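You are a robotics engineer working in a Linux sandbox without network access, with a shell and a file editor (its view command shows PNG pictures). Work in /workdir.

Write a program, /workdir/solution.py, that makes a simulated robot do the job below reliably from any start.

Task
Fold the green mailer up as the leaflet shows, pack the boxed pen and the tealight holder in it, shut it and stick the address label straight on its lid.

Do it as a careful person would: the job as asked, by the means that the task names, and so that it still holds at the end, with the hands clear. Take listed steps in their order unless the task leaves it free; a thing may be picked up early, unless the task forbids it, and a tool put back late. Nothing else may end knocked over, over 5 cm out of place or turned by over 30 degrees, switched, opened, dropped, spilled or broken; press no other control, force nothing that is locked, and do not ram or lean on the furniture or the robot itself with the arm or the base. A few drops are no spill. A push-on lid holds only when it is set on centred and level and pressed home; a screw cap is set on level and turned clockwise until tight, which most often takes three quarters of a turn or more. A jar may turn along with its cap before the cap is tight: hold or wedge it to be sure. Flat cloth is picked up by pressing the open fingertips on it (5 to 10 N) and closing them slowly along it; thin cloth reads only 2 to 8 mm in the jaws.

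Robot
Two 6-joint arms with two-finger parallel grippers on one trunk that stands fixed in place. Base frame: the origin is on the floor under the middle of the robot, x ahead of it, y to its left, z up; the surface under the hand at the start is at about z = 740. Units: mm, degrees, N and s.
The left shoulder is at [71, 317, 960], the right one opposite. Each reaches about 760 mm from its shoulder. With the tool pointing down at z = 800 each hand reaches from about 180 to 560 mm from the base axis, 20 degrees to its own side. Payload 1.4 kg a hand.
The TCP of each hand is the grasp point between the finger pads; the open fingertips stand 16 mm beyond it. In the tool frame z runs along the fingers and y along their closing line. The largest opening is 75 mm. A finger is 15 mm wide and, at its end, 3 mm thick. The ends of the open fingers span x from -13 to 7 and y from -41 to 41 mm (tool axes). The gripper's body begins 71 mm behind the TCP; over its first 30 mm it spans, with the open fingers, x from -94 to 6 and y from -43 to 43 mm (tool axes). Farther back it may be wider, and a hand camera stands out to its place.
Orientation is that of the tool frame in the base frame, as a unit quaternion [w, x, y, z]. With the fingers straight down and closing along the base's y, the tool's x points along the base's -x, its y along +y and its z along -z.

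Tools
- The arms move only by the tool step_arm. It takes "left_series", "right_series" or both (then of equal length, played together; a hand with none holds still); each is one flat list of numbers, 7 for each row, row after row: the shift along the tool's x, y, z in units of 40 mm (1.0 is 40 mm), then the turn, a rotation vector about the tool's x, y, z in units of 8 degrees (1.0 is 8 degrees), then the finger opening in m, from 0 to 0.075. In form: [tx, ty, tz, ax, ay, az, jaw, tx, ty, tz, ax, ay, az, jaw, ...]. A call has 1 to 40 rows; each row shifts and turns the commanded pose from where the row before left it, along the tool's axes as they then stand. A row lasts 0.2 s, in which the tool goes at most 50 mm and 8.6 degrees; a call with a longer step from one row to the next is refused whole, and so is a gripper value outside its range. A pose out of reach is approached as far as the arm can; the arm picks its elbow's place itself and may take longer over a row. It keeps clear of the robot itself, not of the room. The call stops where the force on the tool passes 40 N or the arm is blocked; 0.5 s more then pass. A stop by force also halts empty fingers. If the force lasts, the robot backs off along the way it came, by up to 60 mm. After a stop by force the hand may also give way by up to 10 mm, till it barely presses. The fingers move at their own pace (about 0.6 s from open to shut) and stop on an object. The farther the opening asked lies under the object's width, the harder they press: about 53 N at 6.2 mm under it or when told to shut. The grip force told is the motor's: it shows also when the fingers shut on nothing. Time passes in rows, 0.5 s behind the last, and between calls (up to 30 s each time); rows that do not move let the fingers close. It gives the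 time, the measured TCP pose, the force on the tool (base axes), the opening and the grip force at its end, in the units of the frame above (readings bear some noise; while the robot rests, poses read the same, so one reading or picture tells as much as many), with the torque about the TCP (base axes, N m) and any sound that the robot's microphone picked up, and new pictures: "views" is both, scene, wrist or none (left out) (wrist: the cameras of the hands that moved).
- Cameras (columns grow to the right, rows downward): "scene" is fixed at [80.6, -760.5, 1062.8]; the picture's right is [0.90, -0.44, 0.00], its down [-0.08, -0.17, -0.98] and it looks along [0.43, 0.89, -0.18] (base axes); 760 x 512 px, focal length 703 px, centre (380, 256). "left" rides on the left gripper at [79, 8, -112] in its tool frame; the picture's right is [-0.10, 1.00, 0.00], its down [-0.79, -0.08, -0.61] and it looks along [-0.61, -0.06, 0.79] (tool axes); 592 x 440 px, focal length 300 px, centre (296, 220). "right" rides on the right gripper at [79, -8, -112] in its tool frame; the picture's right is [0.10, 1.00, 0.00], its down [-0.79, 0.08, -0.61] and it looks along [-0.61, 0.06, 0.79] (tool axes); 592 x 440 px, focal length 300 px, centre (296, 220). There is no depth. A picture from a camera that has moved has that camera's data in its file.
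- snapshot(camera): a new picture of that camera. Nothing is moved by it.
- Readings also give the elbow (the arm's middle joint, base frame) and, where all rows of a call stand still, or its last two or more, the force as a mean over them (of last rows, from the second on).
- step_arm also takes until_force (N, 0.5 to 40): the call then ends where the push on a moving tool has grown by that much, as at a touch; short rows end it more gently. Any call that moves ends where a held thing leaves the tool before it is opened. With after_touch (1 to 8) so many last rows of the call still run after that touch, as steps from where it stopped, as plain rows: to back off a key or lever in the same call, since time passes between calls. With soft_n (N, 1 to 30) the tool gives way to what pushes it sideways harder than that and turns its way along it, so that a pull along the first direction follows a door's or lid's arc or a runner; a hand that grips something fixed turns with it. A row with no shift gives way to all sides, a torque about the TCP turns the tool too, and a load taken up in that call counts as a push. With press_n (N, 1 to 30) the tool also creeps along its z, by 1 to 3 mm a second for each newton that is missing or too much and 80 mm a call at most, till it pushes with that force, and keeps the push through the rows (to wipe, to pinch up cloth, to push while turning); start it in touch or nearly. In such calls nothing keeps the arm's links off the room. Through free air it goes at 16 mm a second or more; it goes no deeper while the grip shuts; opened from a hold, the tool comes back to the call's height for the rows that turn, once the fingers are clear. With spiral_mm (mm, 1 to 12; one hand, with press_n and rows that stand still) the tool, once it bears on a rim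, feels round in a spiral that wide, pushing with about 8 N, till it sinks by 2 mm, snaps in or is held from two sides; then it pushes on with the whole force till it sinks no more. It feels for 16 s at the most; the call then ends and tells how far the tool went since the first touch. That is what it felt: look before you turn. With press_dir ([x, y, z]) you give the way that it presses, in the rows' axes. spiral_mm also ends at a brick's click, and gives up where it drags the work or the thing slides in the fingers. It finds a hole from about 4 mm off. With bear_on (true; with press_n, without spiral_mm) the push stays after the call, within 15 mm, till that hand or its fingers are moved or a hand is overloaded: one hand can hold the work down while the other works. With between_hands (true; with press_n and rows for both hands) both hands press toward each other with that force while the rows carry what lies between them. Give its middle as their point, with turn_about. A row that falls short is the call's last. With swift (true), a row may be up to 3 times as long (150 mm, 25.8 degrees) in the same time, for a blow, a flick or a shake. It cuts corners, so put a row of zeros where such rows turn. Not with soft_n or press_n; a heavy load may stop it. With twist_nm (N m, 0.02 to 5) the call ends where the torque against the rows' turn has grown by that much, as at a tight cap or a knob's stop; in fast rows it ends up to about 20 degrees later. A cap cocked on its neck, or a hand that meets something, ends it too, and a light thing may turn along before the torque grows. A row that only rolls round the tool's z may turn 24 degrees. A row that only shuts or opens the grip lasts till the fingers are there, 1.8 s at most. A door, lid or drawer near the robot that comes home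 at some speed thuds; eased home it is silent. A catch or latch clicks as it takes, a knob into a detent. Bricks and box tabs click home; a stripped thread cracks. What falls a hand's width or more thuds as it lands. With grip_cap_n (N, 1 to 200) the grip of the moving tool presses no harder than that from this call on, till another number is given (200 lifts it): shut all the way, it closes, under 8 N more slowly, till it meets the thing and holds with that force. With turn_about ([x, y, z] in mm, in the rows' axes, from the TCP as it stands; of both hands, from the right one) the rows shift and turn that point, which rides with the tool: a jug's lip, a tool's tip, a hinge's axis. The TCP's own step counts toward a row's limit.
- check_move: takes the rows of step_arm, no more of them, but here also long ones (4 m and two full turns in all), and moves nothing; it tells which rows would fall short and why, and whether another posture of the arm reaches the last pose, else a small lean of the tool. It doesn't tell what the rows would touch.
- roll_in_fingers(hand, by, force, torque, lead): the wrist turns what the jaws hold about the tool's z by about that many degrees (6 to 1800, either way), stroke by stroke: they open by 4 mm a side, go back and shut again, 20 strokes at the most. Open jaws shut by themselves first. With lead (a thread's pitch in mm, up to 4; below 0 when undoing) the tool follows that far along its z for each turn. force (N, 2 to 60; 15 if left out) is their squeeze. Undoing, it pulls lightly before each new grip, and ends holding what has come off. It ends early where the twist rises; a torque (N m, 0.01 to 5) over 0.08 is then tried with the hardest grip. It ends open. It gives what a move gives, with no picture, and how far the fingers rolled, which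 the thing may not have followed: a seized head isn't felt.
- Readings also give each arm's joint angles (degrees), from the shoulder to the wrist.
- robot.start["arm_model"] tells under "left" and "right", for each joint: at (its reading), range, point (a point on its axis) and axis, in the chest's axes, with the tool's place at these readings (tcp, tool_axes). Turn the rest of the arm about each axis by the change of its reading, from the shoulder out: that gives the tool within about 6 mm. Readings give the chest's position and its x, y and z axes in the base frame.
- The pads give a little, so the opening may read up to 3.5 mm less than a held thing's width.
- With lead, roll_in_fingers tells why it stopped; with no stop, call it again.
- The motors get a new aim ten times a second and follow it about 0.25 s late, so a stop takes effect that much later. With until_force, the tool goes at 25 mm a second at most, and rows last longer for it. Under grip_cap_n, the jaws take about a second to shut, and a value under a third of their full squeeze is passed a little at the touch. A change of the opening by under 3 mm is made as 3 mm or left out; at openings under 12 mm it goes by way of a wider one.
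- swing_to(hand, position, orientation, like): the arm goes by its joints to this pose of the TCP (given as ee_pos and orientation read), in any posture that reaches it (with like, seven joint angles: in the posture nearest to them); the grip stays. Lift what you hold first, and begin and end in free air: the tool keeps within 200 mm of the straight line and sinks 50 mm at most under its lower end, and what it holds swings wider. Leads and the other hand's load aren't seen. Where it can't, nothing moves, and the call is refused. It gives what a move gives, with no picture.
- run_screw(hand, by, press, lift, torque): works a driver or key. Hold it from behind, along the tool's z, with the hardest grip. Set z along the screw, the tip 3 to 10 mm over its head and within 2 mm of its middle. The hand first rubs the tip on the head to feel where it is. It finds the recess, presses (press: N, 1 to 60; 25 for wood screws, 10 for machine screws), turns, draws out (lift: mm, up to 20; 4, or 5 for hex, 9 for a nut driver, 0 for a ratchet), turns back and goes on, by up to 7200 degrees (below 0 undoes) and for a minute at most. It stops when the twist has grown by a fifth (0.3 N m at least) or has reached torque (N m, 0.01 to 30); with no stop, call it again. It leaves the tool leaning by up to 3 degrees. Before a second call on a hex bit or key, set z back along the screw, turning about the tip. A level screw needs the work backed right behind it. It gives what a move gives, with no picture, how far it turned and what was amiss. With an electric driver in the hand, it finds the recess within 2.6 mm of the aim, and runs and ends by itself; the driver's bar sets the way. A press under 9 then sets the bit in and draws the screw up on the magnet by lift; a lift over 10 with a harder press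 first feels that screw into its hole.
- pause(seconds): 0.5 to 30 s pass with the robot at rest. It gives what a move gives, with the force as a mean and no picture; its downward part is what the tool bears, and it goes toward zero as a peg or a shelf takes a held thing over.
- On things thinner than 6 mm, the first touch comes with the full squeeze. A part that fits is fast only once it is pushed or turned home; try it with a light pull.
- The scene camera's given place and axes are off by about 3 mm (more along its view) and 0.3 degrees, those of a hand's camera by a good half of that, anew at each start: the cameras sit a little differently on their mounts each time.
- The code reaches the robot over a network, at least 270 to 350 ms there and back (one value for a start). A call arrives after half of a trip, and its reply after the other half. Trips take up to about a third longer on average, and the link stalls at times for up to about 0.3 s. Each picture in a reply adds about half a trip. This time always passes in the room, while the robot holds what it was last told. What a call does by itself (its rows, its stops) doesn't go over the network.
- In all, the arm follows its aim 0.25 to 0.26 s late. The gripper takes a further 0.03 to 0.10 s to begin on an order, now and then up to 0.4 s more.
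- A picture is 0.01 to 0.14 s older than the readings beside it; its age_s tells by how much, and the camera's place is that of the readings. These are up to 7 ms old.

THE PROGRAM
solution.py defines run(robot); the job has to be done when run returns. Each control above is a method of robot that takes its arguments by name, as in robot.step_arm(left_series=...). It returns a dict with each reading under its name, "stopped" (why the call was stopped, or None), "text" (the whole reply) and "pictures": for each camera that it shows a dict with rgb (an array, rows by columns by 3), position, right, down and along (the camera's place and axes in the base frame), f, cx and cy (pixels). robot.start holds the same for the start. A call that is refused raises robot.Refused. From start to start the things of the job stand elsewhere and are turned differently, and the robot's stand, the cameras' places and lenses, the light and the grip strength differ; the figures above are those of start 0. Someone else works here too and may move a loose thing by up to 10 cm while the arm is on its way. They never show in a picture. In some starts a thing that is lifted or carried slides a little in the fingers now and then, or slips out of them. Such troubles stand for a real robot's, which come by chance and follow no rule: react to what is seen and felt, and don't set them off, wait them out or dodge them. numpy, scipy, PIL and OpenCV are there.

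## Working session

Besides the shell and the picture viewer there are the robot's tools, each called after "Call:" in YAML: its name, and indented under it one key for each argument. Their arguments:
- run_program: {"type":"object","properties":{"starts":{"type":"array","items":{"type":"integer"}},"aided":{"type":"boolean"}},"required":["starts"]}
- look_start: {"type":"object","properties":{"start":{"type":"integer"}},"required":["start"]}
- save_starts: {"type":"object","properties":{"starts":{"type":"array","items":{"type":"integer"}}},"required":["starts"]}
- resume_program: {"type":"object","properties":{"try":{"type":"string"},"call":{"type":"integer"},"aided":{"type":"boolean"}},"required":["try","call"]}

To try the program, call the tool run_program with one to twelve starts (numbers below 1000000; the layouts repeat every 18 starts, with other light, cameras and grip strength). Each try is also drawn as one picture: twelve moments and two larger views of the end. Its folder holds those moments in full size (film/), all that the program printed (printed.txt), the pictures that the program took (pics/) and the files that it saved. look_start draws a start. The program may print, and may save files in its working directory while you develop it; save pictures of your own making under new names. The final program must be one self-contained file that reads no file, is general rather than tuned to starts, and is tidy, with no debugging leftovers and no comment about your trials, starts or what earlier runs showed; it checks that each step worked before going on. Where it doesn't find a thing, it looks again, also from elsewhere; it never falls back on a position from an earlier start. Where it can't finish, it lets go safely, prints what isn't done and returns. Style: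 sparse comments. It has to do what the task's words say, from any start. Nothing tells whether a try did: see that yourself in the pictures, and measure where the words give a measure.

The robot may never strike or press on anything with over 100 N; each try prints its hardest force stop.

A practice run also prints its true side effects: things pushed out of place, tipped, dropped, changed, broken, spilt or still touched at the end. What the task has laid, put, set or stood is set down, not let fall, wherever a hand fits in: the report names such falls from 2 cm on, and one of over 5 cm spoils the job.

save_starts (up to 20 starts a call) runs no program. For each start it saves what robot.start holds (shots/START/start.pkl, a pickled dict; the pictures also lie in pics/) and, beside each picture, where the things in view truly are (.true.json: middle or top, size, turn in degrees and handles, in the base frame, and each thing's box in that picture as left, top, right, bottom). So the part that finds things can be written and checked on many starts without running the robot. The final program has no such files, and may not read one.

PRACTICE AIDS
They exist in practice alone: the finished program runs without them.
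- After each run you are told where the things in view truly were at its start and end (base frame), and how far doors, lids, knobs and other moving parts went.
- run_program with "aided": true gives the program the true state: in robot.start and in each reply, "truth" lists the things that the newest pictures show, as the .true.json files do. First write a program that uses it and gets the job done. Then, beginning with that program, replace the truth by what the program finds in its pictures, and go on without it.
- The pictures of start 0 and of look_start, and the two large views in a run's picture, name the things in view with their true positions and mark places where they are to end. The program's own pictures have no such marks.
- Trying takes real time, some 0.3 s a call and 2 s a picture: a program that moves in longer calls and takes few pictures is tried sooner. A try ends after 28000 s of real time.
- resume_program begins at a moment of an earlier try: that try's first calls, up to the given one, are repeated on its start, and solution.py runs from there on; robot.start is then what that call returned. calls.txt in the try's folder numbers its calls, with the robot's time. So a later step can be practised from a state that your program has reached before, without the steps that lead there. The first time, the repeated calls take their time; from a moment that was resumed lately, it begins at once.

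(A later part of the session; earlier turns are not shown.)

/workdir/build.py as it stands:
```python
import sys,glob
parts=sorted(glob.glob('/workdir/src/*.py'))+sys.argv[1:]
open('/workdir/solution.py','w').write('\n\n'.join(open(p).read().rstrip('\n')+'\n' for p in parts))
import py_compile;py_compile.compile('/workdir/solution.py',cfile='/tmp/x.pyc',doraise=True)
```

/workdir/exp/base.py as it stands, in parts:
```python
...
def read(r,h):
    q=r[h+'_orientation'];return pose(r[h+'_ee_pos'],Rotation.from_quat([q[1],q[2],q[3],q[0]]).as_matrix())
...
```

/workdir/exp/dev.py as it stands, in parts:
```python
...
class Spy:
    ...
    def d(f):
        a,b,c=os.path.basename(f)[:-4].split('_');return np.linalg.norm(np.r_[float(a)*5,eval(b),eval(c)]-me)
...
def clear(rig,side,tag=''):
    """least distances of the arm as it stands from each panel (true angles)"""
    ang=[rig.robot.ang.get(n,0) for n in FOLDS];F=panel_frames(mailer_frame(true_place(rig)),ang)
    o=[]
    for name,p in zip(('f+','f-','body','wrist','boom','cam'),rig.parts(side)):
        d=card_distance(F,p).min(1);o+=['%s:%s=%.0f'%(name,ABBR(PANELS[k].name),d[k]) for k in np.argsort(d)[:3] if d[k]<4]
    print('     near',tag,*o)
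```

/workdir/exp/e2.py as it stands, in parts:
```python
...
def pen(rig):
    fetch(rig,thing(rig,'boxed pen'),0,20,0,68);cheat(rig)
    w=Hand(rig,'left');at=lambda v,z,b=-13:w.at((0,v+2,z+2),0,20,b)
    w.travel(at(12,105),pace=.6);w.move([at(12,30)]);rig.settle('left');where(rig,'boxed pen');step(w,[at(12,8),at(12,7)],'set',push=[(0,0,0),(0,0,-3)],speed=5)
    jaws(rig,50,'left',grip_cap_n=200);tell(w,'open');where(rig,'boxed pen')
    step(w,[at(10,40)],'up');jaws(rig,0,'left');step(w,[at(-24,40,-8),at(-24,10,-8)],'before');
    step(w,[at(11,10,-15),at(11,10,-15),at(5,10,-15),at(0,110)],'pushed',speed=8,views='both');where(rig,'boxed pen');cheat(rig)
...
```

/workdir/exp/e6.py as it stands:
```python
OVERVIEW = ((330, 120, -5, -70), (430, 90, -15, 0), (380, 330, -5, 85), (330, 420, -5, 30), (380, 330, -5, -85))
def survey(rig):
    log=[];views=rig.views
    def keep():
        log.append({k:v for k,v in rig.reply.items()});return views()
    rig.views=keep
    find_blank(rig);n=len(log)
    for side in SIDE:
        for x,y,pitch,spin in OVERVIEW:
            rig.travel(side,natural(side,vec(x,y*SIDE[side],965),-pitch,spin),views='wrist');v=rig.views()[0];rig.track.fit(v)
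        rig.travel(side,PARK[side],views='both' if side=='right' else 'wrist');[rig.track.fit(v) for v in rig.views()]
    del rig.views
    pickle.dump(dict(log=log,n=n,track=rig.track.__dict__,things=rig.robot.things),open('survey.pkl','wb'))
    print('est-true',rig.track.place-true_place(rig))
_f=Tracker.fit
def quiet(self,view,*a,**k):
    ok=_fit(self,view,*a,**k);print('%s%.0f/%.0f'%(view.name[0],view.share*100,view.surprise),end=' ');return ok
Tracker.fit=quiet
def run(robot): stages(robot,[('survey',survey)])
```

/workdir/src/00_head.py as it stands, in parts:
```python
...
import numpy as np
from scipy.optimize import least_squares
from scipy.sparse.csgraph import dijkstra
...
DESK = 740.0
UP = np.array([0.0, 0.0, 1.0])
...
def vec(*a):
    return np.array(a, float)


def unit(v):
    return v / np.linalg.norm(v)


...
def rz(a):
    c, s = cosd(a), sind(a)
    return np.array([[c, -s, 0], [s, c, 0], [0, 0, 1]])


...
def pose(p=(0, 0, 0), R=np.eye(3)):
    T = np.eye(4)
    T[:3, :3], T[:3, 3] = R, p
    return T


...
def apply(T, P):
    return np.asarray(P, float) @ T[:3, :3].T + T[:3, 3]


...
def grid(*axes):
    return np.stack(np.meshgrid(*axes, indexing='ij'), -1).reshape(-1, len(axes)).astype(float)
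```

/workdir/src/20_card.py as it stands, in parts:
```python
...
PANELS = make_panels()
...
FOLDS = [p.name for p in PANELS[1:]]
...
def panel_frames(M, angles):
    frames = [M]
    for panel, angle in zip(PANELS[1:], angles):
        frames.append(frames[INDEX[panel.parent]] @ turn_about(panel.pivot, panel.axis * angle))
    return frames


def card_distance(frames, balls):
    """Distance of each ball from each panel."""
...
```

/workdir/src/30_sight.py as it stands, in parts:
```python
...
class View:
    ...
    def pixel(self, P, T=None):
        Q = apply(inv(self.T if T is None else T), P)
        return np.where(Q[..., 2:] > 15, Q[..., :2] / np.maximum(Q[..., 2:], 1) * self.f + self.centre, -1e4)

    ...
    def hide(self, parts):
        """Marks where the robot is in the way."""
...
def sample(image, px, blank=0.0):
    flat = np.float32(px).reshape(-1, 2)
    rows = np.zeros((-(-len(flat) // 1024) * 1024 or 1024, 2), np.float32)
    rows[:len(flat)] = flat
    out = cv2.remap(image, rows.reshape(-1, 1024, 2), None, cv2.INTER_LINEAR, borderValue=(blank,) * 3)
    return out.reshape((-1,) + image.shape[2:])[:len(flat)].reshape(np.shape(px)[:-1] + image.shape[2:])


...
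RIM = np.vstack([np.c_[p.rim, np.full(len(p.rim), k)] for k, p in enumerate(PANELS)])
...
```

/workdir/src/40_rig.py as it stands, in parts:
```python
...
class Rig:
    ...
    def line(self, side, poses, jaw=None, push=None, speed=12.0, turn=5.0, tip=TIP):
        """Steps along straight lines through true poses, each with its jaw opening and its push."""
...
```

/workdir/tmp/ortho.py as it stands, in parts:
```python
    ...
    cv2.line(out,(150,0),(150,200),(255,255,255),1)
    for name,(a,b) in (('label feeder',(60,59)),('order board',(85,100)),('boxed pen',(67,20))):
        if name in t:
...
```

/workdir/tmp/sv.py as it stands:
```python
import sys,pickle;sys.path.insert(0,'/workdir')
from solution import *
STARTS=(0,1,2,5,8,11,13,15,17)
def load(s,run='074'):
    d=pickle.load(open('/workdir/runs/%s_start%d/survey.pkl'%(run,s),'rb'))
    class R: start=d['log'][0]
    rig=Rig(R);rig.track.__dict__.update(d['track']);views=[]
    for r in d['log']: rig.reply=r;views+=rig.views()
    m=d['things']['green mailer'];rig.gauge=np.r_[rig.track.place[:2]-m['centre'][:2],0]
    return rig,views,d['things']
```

View /tmp/m.png

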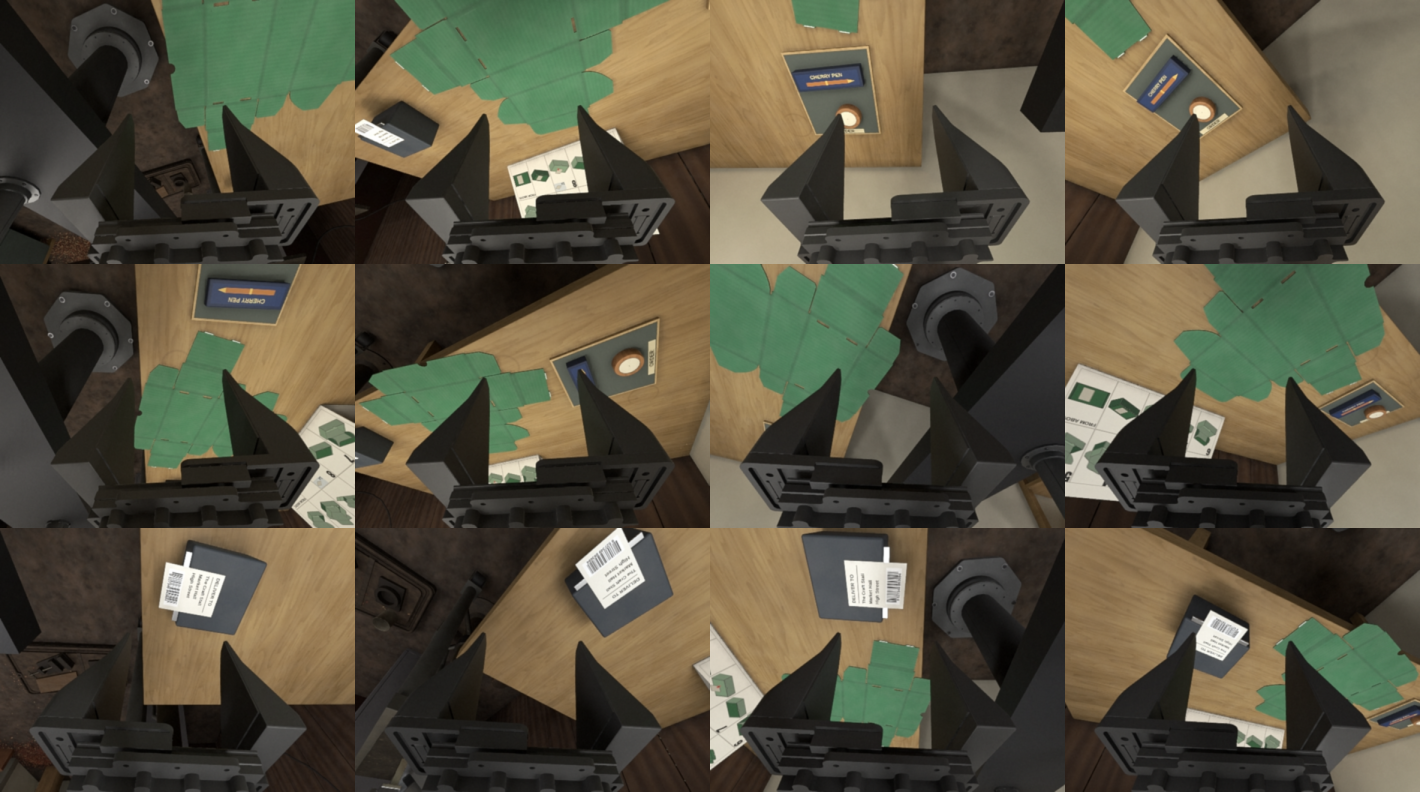

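```bash
cd /workdir && cat > src/34_desk.py <<'E'
# ---------------------------------------------------------------- the room on the desk

CELL = 6.0
CORNER, CELLS = vec(120, -750, DESK), (130, 250, 50)
PLINTH = vec(-90, -520, 780), vec(172, 520, 872)


def tint(rgb):
    r, g, b = np.moveaxis(np.log(rgb + 6), -1, 0)
    return np.stack([r - g, g - b, g], -1)


def wood_tints(views, M):
    """For each camera, the colour of the desk round the flat blank."""
    frames = panel_frames(M, np.zeros(len(FOLDS)))
    ring = apply(M, RIM[:, :3] + 12 * RIM[:, 3:6])
    ring = ring[card_distance(frames, np.c_[ring, np.zeros(len(ring))]).min(0) > 8]
    found = {}
    for view in views:
        px = view.pixel(ring)
        found.setdefault(view.name, []).append(tint(sample(view.rgb, px))[sample(view.clear, px) > 0.99])
    return {name: np.median(np.vstack(rows), 0) for name, rows in found.items()}


class Desk:
    """Whatever is not seen as bare wood stands in the way, as high as no picture sees wood past it."""

    def __init__(self, views, M):
        self.wood = wood_tints(views, M)
        floor = grid(*[CORNER[k] + CELL * np.arange(CELLS[k]) for k in (0, 1)], [DESK])
        masks = [self.bare(view, M) for view in views]
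        wood = sum(sample(mask[0], view.pixel(floor)) > 0.9 for view, mask in zip(views, masks)).reshape(CELLS[:2]) > 0
        along = wood[:, 40:-40].mean(1)
        self.edge = CORNER[0] + CELL * np.argmax(along > 0.4 * along[:50].max())
        taken, solid = floor[:, 0] > max(self.edge + 15, 190), np.zeros(CELLS, bool)
        for level in range(CELLS[2]):
            for view, mask in zip(views, masks):
                taken[taken] = sample(mask[1], view.pixel(floor[taken] + UP * CELL * level)) < 0.9
            if not level:
                taken = ndimage.binary_opening(taken.reshape(CELLS[:2]), np.ones((3, 3)), border_value=1).ravel()
            solid[..., level] = taken.reshape(CELLS[:2])
        self.height, self.field = solid.sum(-1) * CELL, np.float32(ndimage.distance_transform_edt(~solid, CELL) - CELL)

    def bare(self, view, M):
        off = tint(view.rgb) - self.wood[view.name]
        wood = (np.abs(off[..., 0]) < 0.09) & (np.abs(off[..., 1]) < 0.16) & (np.abs(off[..., 2] + 0.1) < 0.7)
        card = np.zeros(wood.shape, np.uint8)
        for panel in PANELS:
            inside = apply(M, panel.corners)
            if view.pixel(inside).min() > -1e4:
                cv2.fillConvexPoly(card, np.int32(view.pixel(inside)), 1)
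        card = cv2.dilate(card, np.ones((9, 9))) & (view.green > -0.03)
        return [cv2.morphologyEx(mask * view.clear, cv2.MORPH_OPEN, np.ones((5, 5))) for mask in (wood, wood | (card > 0))]

    def distance(self, P):
        """From the things on the desk and from the robot's plinth."""
        cell = np.rint((P - CORNER) / CELL).astype(int)
        inside = np.clip(cell, 0, np.subtract(CELLS, 1))
        things = self.field[inside[..., 0], inside[..., 1], inside[..., 2]] + CELL * np.maximum(cell - inside, 0)[..., 2]
        return np.minimum(things, np.linalg.norm(np.maximum(np.maximum(PLINTH[0] - P, P - PLINTH[1]), 0), axis=-1))
E
sed -i 's/^from scipy.optimize import least_squares/from scipy import ndimage\nfrom scipy.optimize import least_squares/' src/00_head.py
python3 build.py exp/dev.py exp/e2.py exp/e6.py; rm -f /tmp/m.png
cat > tmp/map.py <<'E'
exec(open('/workdir/tmp/sv.py').read())
import time
tiles=[]
for s in STARTS:
    rig,views,th=load(s);t=time.time();D=Desk(views,rig.track.M);print(s,'%.1fs'%(time.time()-t),D.edge,{k:list(v.round(2)) for k,v in D.wood.items()} if s<2 else '')
    im=cv2.applyColorMap(np.uint8(np.sqrt(D.height/300)*255),cv2.COLORMAP_JET);im[D.height==0]=230;im=np.ascontiguousarray(cv2.resize(im[::-1,::-1],None,fx=2,fy=2,interpolation=cv2.INTER_NEAREST))
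    px=lambda p:(int((747-p[1])/3),int((897-p[0])/3))
    for name,(a,b) in (('label feeder',(60,59)),('order board',(85,100)),('boxed pen',(67,20))):
        q=th[name];C=apply(pose(q['centre']+rig.gauge,rz(q['yaw'])),[(a,b,0),(-a,b,0),(-a,-b,0),(a,-b,0)]);cv2.polylines(im,[np.int32([px(p) for p in C])],True,(0,0,0),1)
    for p in PANELS: cv2.polylines(im,[np.int32([px(c) for c in apply(rig.track.M,p.corners)])],True,(0,120,0),1)
    cv2.line(im,px((D.edge,700)),px((D.edge,-700)),(255,0,255),1);cv2.putText(im,str(s),(5,20),0,.7,(255,255,255),2);tiles.append(im)
    pickle.dump((D.__dict__,rig.track.__dict__,th),open('/workdir/tmp/desk%d.pkl'%s,'wb'))
cv2.imwrite('/tmp/m.png',np.vstack([np.hstack(tiles[i:i+3]) for i in range(0,9,3)]))
E
python3 tmp/map.py
```

```text
0 0.7s 276.0 {'scene': [np.float32(0.16), np.float32(0.35), np.float32(4.85)], 'right': [np.float32(0.18), np.float32(0.35), np.float32(4.92)], 'left': [np.float32(0.21), np.float32(0.38), np.float32(4.93)]}
1 0.7s 156.0 {'scene': [np.float32(0.2), np.float32(0.3), np.float32(4.79)], 'right': [np.float32(0.17), np.float32(0.3), np.float32(4.83)], 'left': [np.float32(0.18), np.float32(0.32), np.float32(4.76)]}
2 0.5s 324.0 
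5 0.6s 186.0 
8 0.7s 156.0 
11 0.7s 186.0 
13 0.7s 180.0 
15 0.7s 180.0 
17 0.5s 324.0 
```

View /tmp/m.png

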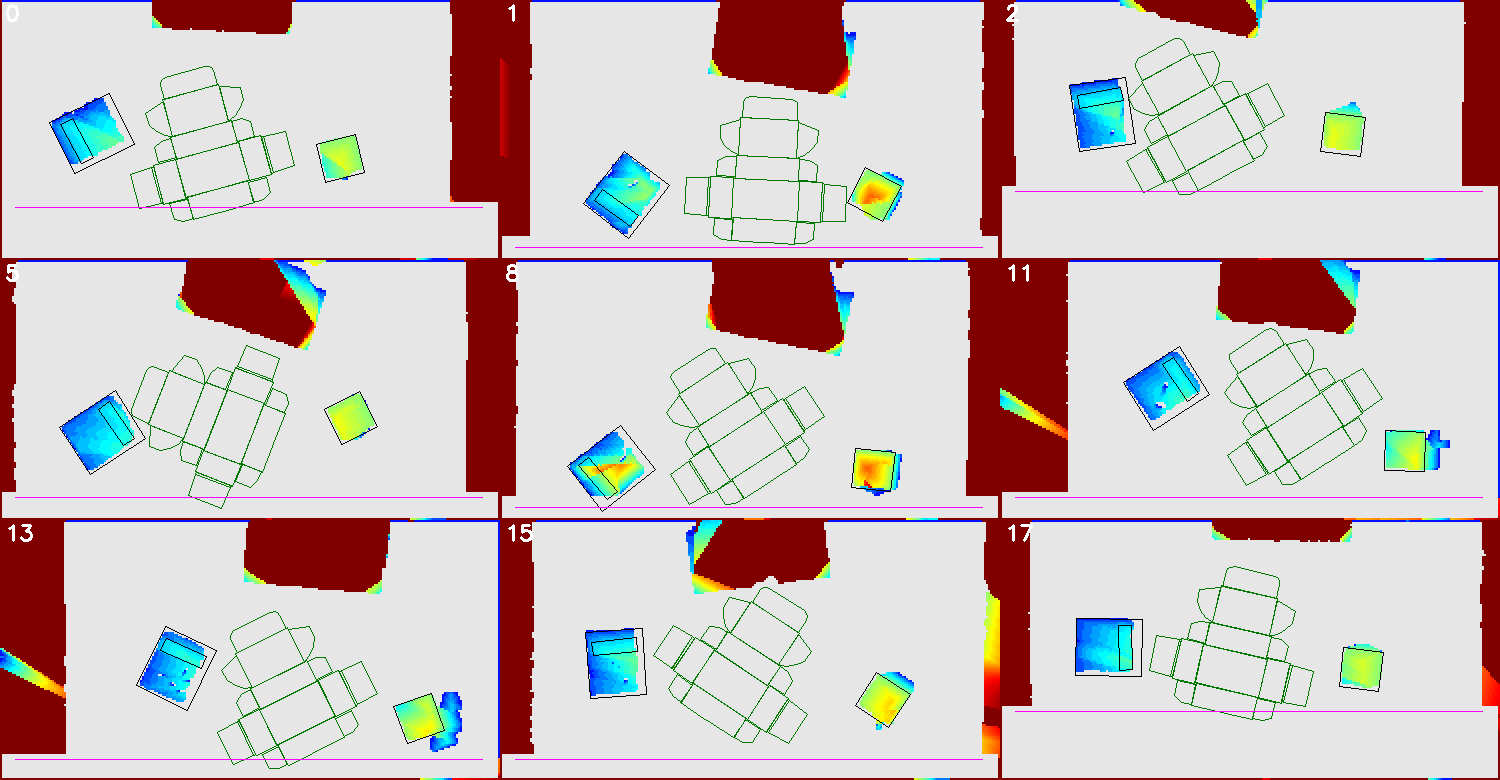

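```bash
cd /workdir
rm -f /tmp/m.png; cat > /tmp/a.py <<'E'
exec(open('/workdir/tmp/sv.py').read())
rows=[]
for s in STARTS:
    rig,views,th=load(s);W=wood_tints(views,rig.track.M);o=[];tiles=[]
    def best(name,cam,z):
        c=vec(*th[name]['centre'][:2],z)+rig.gauge
        V=[v for v in views if v.name==cam and sample(v.clear,v.pixel(c+40*grid([-1,1],[-1,1],[0]))).min()>.99]
        return max(V,key=lambda v:unit(v.T[:3,3]-c)[2]),pose(c,rz(th[name]['yaw']))
    for name,cam,z,pts in (('boxed pen','left',768,[(-55,12),(0,32)]),('tealight holder','left',769,[(0,0),(0,24)]),('address label','right',815,[(28,35),(45,40)])):
        v,T=best(name,cam,z);o+=[(tint(sample(v.rgb,v.pixel(apply(T,[(*p,0)]))))[0]-W[cam]).round(2) for p in pts]
        P=apply(T,grid(np.arange(-80,80),np.arange(-50,50),[0]));tiles.append(sample(v.rgb,v.pixel(P)).reshape(160,100,3))
    print(s,*['%5.2f,%5.2f,%5.2f |'%tuple(x) for x in o]);rows.append(np.hstack(tiles))
cv2.imwrite('/tmp/m.png',cv2.resize(np.vstack([np.hstack(rows[i:i+3]) for i in (0,3,6)])[...,::-1].astype(np.uint8),None,fx=1.4,fy=1.4))
E
python3 /tmp/a.py
```

```text
0 -0.34,-0.72,-0.72 | -0.22,-0.27,-0.47 | -0.15,-0.24, 0.48 | -0.17,-0.22,-1.05 | -0.15,-0.30, 0.49 | -0.21,-0.39,-0.49 |Traceback (most recent call last):
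  File "/tmp/a.py", line 10, in <module>
    v,T=best(name,cam,z);o+=[(tint(sample(v.rgb,v.pixel(apply(T,[(*p,0)]))))[0]-W[cam]).round(2) for p in pts]
        ~~~~^^^^^^^^^^^^
  File "/tmp/a.py", line 8, in best
    return max(V,key=lambda v:unit(v.T[:3,3]-c)[2]),pose(c,rz(th[name]['yaw']))
           ~~~^^^^^^^^^^^^^^^^^^^^^^^^^^^^^^^^^^^^^
ValueError: max() iterable argument is empty
```

View /tmp/m.png

```text
The path /tmp/m.png does not exist. Please provide a valid path.
```

```bash
cd /workdir && python3 - <<'E'
s=open('/tmp/a.py').read()
s=s.replace("V=[v for v in views if v.name==cam and sample(v.clear,v.pixel(c+40*grid([-1,1],[-1,1],[0]))).min()>.99]","V=[v for v in views if v.name==cam]").replace("key=lambda v:unit(v.T[:3,3]-c)[2])","key=lambda v:unit(v.T[:3,3]-c)[2]*sample(v.clear,v.pixel(c+20*grid([-2,-1,0,1,2],[-2,-1,0,1,2],[0]))).mean()**3)")
open('/tmp/a.py','w').write(s)
E
python3 /tmp/a.py
```

```text
0 -0.34,-0.72,-0.72 | -0.22,-0.27,-0.47 | -0.15,-0.24, 0.48 |  0.14, 0.04,-0.13 | -0.15,-0.30, 0.49 | -0.21,-0.39,-0.49 |
1 -0.36,-0.69,-0.77 | -0.19,-0.22,-0.56 | -0.14,-0.23, 0.34 |  0.11,-0.02,-0.43 | -0.17,-0.29, 0.49 | -0.23,-0.38,-0.62 |
2 -0.38,-0.70,-0.79 |  0.01, 0.00,-0.14 | -0.15,-0.23, 0.46 |  0.07,-0.06,-0.12 | -0.18,-0.32, 0.23 | -0.23,-0.39,-0.48 |
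5 -0.34,-0.70,-0.60 | -0.23,-0.27,-0.33 | -0.14,-0.23, 0.24 |  0.12,-0.02,-0.27 | -0.18,-0.31, 0.59 | -0.23,-0.40,-0.51 |
8 -0.23,-0.39,-2.92 | -0.21,-0.25,-0.56 | -0.14,-0.22, 0.35 |  0.12,-0.03,-0.36 | -0.17,-0.30, 0.57 | -0.23,-0.39,-0.56 |
11 -0.40,-0.72,-0.69 | -0.24,-0.27,-0.31 | -0.15,-0.23, 0.57 |  0.10,-0.02, 0.08 | -0.16,-0.28, 0.44 | -0.24,-0.37,-0.74 |
13 -0.37,-0.73,-0.69 | -0.00, 0.02, 0.04 | -0.16,-0.25, 0.62 |  0.06,-0.07,-0.00 | -0.17,-0.29, 0.43 | -0.22,-0.40,-0.69 |
15 -0.20,-0.26,-0.96 | -0.20,-0.22,-0.41 | -0.15,-0.23, 0.43 |  0.14, 0.02,-0.14 | -0.17,-0.29, 0.42 | -0.22,-0.41,-0.70 |
17 -0.33,-0.70,-0.58 | -0.22,-0.28,-0.31 | -0.14,-0.23, 0.42 |  0.12,-0.00,-0.13 | -0.16,-0.31, 0.61 | -0.22,-0.39,-0.37 |
```

View /tmp/m.png

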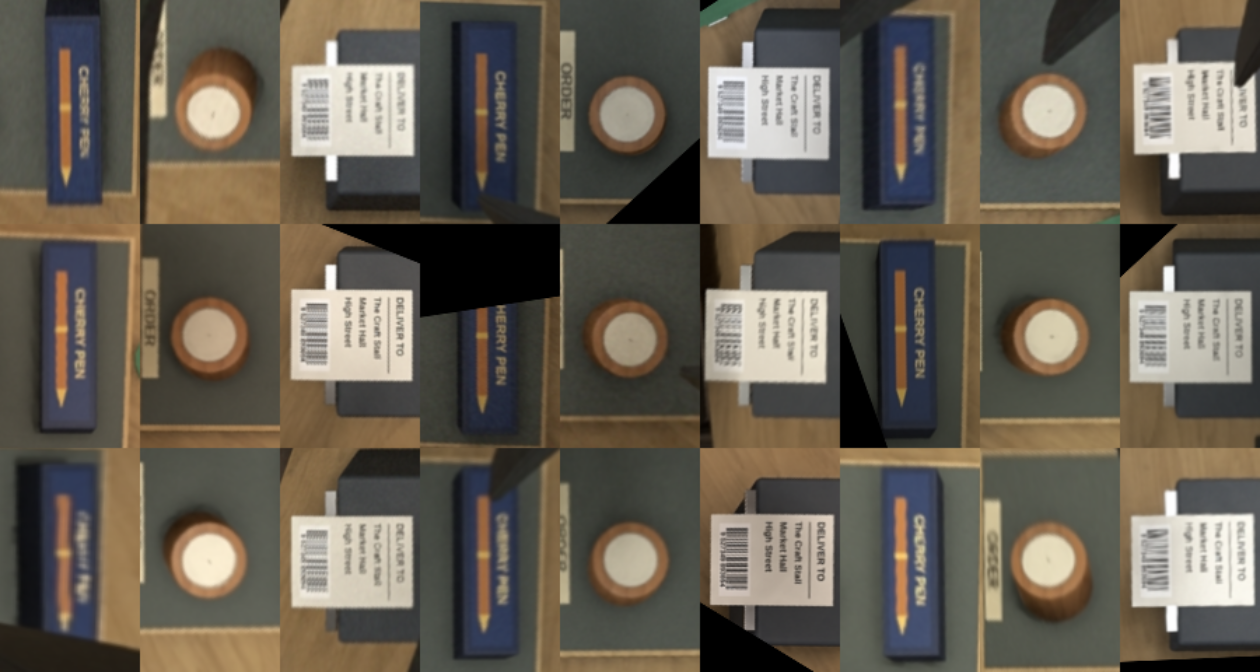

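```bash
cd /workdir && cat > src/36_things.py <<'E'
# ---------------------------------------------------------------- the pen, the tealight holder and the label


def soft(x):
    return np.clip(x, 0, 1)


def whiteness(off):
    return soft((off[..., 2] - off[..., 1] + 0.05) / 0.3) * soft((-0.04 - off[..., 0]) / 0.06)


class Thing:
    """Known by the colour of its top (half: half its length and width) against a band round it."""

    def __init__(self, name, half, height, likeness, round_=False):
        self.name, self.half, self.height, self.likeness, self.round = name, vec(*half), height, likeness, round_

    def template(self, yaw, step):
        count = int((np.linalg.norm(self.half) + 10) / step)
        P = grid(*[step * np.arange(-count, count + 1)] * 2) @ rz(yaw)[:2, :2]
        beyond = np.linalg.norm(P, axis=1) - self.half[0] if self.round else (np.abs(P) - self.half).max(1)
        inside = soft(0.5 - beyond / 3)
        band, rim = soft(0.5 - (beyond - 8) / 3) - inside, inside * soft(0.5 + (beyond + 8) / 3)
        return np.float32((inside / inside.sum() + rim / rim.sum()) / 2 - band / band.sum()).reshape(2 * count + 1, -1)

    def locate(self, views, wood, near, reach, foot):
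        """Its place (x, y, yaw), and a score from 0 to 1."""
        images = [np.float32(self.likeness(tint(view.rgb) - wood[view.name])) * view.clear for view in views]
        best, yaws = (0.0, vec(*near[:2], 0)), np.arange(-180, 0, 7.5)
        for reach, step in ((reach, 3.0), (6, 0.75)):
            span = np.arange(-reach - self.half.max() - 24, reach + self.half.max() + 25, step)
            P = grid(best[1][0] + span, best[1][1] + span, [DESK + foot + self.height])
            seen = [(sample(image, view.pixel(P)), sample(view.clear, view.pixel(P))) for view, image in zip(views, images)]
            total, count = np.sum(seen, axis=0).reshape(2, len(span), -1)
            best = (0.0, best[1])
            for yaw in [0.0] if self.round else yaws:
                score = cv2.filter2D(total / np.maximum(count, 1), -1, self.template(yaw, step), borderType=cv2.BORDER_CONSTANT)
                if score.max() > best[0]:
                    best = score.max() / 2, vec(*P[score.argmax(), :2], yaw)
                    best = score.max(), best[1]
            yaws = best[1][2] + np.arange(-6, 6.1, 0.5)
        return best[1], best[0] / 2


PEN = Thing('boxed pen', (67.5, 20), 17, lambda off: 2 * soft((-0.44 - off[..., 1]) / 0.16) - 1)
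TEALIGHT = Thing('tealight holder', (18.5, 18.5), 20, lambda off: whiteness(off) - soft((off[..., 0] + 0.04) / 0.1), True)
LABEL = Thing('address label', (32, 43), 0, lambda off: 2 * whiteness(off) - 1)
E
python3 - <<'E'
s=open('/workdir/src/36_things.py').read()
s=s.replace("""                    best = score.max() / 2, vec(*P[score.argmax(), :2], yaw)
                    best = score.max(), best[1]
""","""                    best = score.max(), vec(*P[score.argmax(), :2], yaw)
""")
open('/workdir/src/36_things.py','w').write(s)
E
python3 build.py exp/dev.py exp/e2.py exp/e6.py
cat > tmp/things.py <<'E'
exec(open('/workdir/tmp/sv.py').read())
import time
for s in STARTS:
    rig,views,th=load(s);W=wood_tints(views,rig.track.M);o=[];t0=time.time()
    for thing,foot in ((PEN,9),(TEALIGHT,9),(LABEL,75)):
        p,sc=thing.locate(views,W,(450,0),620,foot);t=th[thing.name];e=p-vec(*t['centre'][:2],t['yaw'])-rig.gauge;e[2]=(e[2]+90)%180-90
        # best false match: hide the thing
        for v in views: v.keep=v.clear.copy();v.hide([np.array([[*(t['centre']+rig.gauge),70]]*2)])
        _,s2=thing.locate(views,W,(450,0),620,foot)
        for v in views: v.clear=v.keep
        o.append('%s %s %.2f/%.2f'%(thing.name[:5],e,sc,s2))
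    print(s,*o,'%.0fs'%(time.time()-t0))
E
python3 tmp/things.py
```

```text
0 boxed [-3.3 -0.7  0.5] 0.33/0.27 teali [ -0.8   0.6 -26. ] 0.69/0.21 addre [ 2.7  1.8 -0.5] 0.71/0.26 7s
1 boxed [3.7 0.4 0. ] 0.35/0.24 teali [  3.5   0.4 -52. ] 0.71/0.24 addre [-2.   0.6 -0.5] 0.78/0.28 5s
2 boxed [-2.8 -0.   1.5] 0.30/0.27 teali [-1.5 -0.5 82. ] 0.69/0.22 addre [3.2 1.7 0.5] 0.74/0.28 5s
5 boxed [0.3 0.4 0. ] 0.48/0.24 teali [ -0.2   1.1 -33. ] 0.73/0.21 addre [ 0.8  0.9 -0.5] 0.69/0.27 5s
8 boxed [ 1.  -0.9  0. ] 0.40/0.27 teali [  1.5   0.8 -38. ] 0.69/0.12 addre [-2.7  0.6 -0.5] 0.68/0.31 5s
11 boxed [0.1 1.  0.5] 0.46/0.23 teali [  0.6   0.5 -33. ] 0.74/0.16 addre [0.6 1.2 0.5] 0.66/0.31 5s
13 boxed [-0.7  1.1  0.5] 0.51/0.34 teali [ -0.9   0.1 -64. ] 0.70/0.28 addre [1.6 2.1 0.5] 0.79/0.40 5s
15 boxed [ 0.8 -1.1  0.5] 0.43/0.26 teali [ 0.8 -0.6 86. ] 0.74/0.21 addre [ 0.   0.4 -0.5] 0.75/0.43 6s
17 boxed [-1.7  0.1  0. ] 0.37/0.24 teali [-0.9  0.6  1. ] 0.69/0.16 addre [1.6 0.4 1. ] 0.68/0.29 5s
```

```bash
cd /workdir && cat > src/36_things.py <<'E'
# ---------------------------------------------------------------- the pen, the tealight holder and the label


def soft(x):
    return np.clip(x, 0, 1)


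def whiteness(off):
    return soft((off[..., 2] - off[..., 1] + 0.05) / 0.3) * soft((-0.04 - off[..., 0]) / 0.06)


def plan_view(views, images, P):
    """The images' mean at points of a level plane; steep views count most."""
    total, count = 0.0, 1e-4
    for view, image in zip(views, images):
        px, ray = view.pixel(P), view.T[:3, 3] - P
        weight = (ray[:, 2] ** 2 / (ray * ray).sum(1)) ** 3 * sample(view.clear, px)
        total, count = total + weight * sample(image, px), count + weight
    return np.float32(total / count).reshape(int(len(P) ** 0.5), -1)


class Thing:
    """Known by the colour of its top against a band round it; half is half its length and width, or its radius."""

    def __init__(self, name, half, height, likeness):
        self.name, self.half, self.height, self.likeness = name, vec(*half), height, likeness
        self.round = len(half) == 1

    def template(self, yaw, step):
        count = int((np.linalg.norm(self.half) + 10) / step)
        P = grid(*[step * np.arange(-count, count + 1)] * 2) @ rz(yaw)[:2, :2]
        beyond = np.linalg.norm(P, axis=1) - self.half if self.round else (np.abs(P) - self.half).max(1)
        inside = soft(0.5 - beyond / 3)
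        band, rim = soft(0.5 - (beyond - 8) / 3) - inside, inside * soft(0.5 + (beyond + 8) / 3)
        return np.float32((inside / inside.sum() + rim / rim.sum()) / 2 - band / band.sum()).reshape(2 * count + 1, -1)

    def locate(self, views, wood, near, reach, foot):
        """Its place (x, y, yaw) if it stands so high over the desk, and a score from 0 to 1."""
        images = [np.float32(self.likeness(tint(view.rgb) - wood[view.name])) for view in views]
        place, yaws = vec(*near[:2], 0), np.arange(-180, 0, 7.5)
        for reach, step in ((reach, 3.0), (6, 0.75)):
            span = np.arange(-1, 1, step / (reach + self.half.max() + 24)) * (reach + self.half.max() + 24)
            P = grid(place[0] + span, place[1] + span, [DESK + foot + self.height])
            plan, best = plan_view(views, images, P), 0.0
            if not self.round:
                plan = cv2.morphologyEx(plan, cv2.MORPH_CLOSE, np.ones((2 * int(7 / step) + 1,) * 2))
            for yaw in [0.0] if self.round else yaws:
                score = cv2.filter2D(plan, -1, self.template(yaw, step), borderType=cv2.BORDER_CONSTANT)
                if score.max() > best:
                    best, place = score.max(), vec(*P[score.argmax(), :2], yaw)
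            yaws = place[2] + np.arange(-6, 6.1, 0.5)
        return place, best


PEN = Thing('boxed pen', (67.5, 20), 17, lambda off: soft((-0.44 - off[..., 1]) / 0.16))
TEALIGHT = Thing('tealight holder', (18.5,), 20, lambda off: (whiteness(off) - soft(off[..., 0] / 0.1 + 0.2)) / 2)
LABEL = Thing('address label', (32, 43), 0, whiteness)
E
python3 build.py exp/dev.py exp/e2.py exp/e6.py; python3 tmp/things.py
```

```text
0 boxed [-3.3  0.1  1. ] 0.75/0.15 teali [ -1.6   1.3 -26. ] 0.81/0.19 addre [2.7 1.8 0. ] 0.69/0.53 4s
1 boxed [3.7 1.1 0. ] 0.67/0.26 teali [  2.7   0.4 -52. ] 0.80/0.36 addre [-2.   0.6 -0.5] 0.72/0.48 3s
2 boxed [-2.8  0.7  0.5] 0.54/0.18 teali [-1.5  0.2 82. ] 0.81/0.21 addre [3.2 1.7 0.5] 0.76/0.53 4s
5 boxed [-0.5  0.4  0. ] 0.68/0.22 teali [ -0.2   1.1 -33. ] 0.76/0.36 addre [ 0.8  0.9 -0.5] 0.72/0.46 4s
8 boxed [ 1.8 -0.2  0.5] 0.60/0.14 teali [  1.5   0.8 -38. ] 0.79/0.34 addre [-2.7 -0.2 -0.5] 0.71/0.47 4s
11 boxed [0.8 1.7 0.5] 0.73/0.09 teali [  0.6   0.5 -33. ] 0.82/0.24 addre [-0.2 -0.3  0. ] 0.81/0.52 5s
13 boxed [-0.7  2.6  0.5] 0.73/0.18 teali [ -0.2   0.9 -64. ] 0.79/0.25 addre [ 1.6 -0.1  0. ] 0.81/0.51 4s
15 boxed [ 0.  -0.4  0. ] 0.71/0.16 teali [ 0.8 -0.6 86. ] 0.83/0.20 addre [ 0.8 -0.4 -0.5] 0.78/0.53 5s
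17 boxed [-0.9  0.1  0.5] 0.81/0.12 teali [-0.9  1.4  1. ] 0.82/0.20 addre [ 2.3 -1.1  0. ] 0.70/0.43 5s
```

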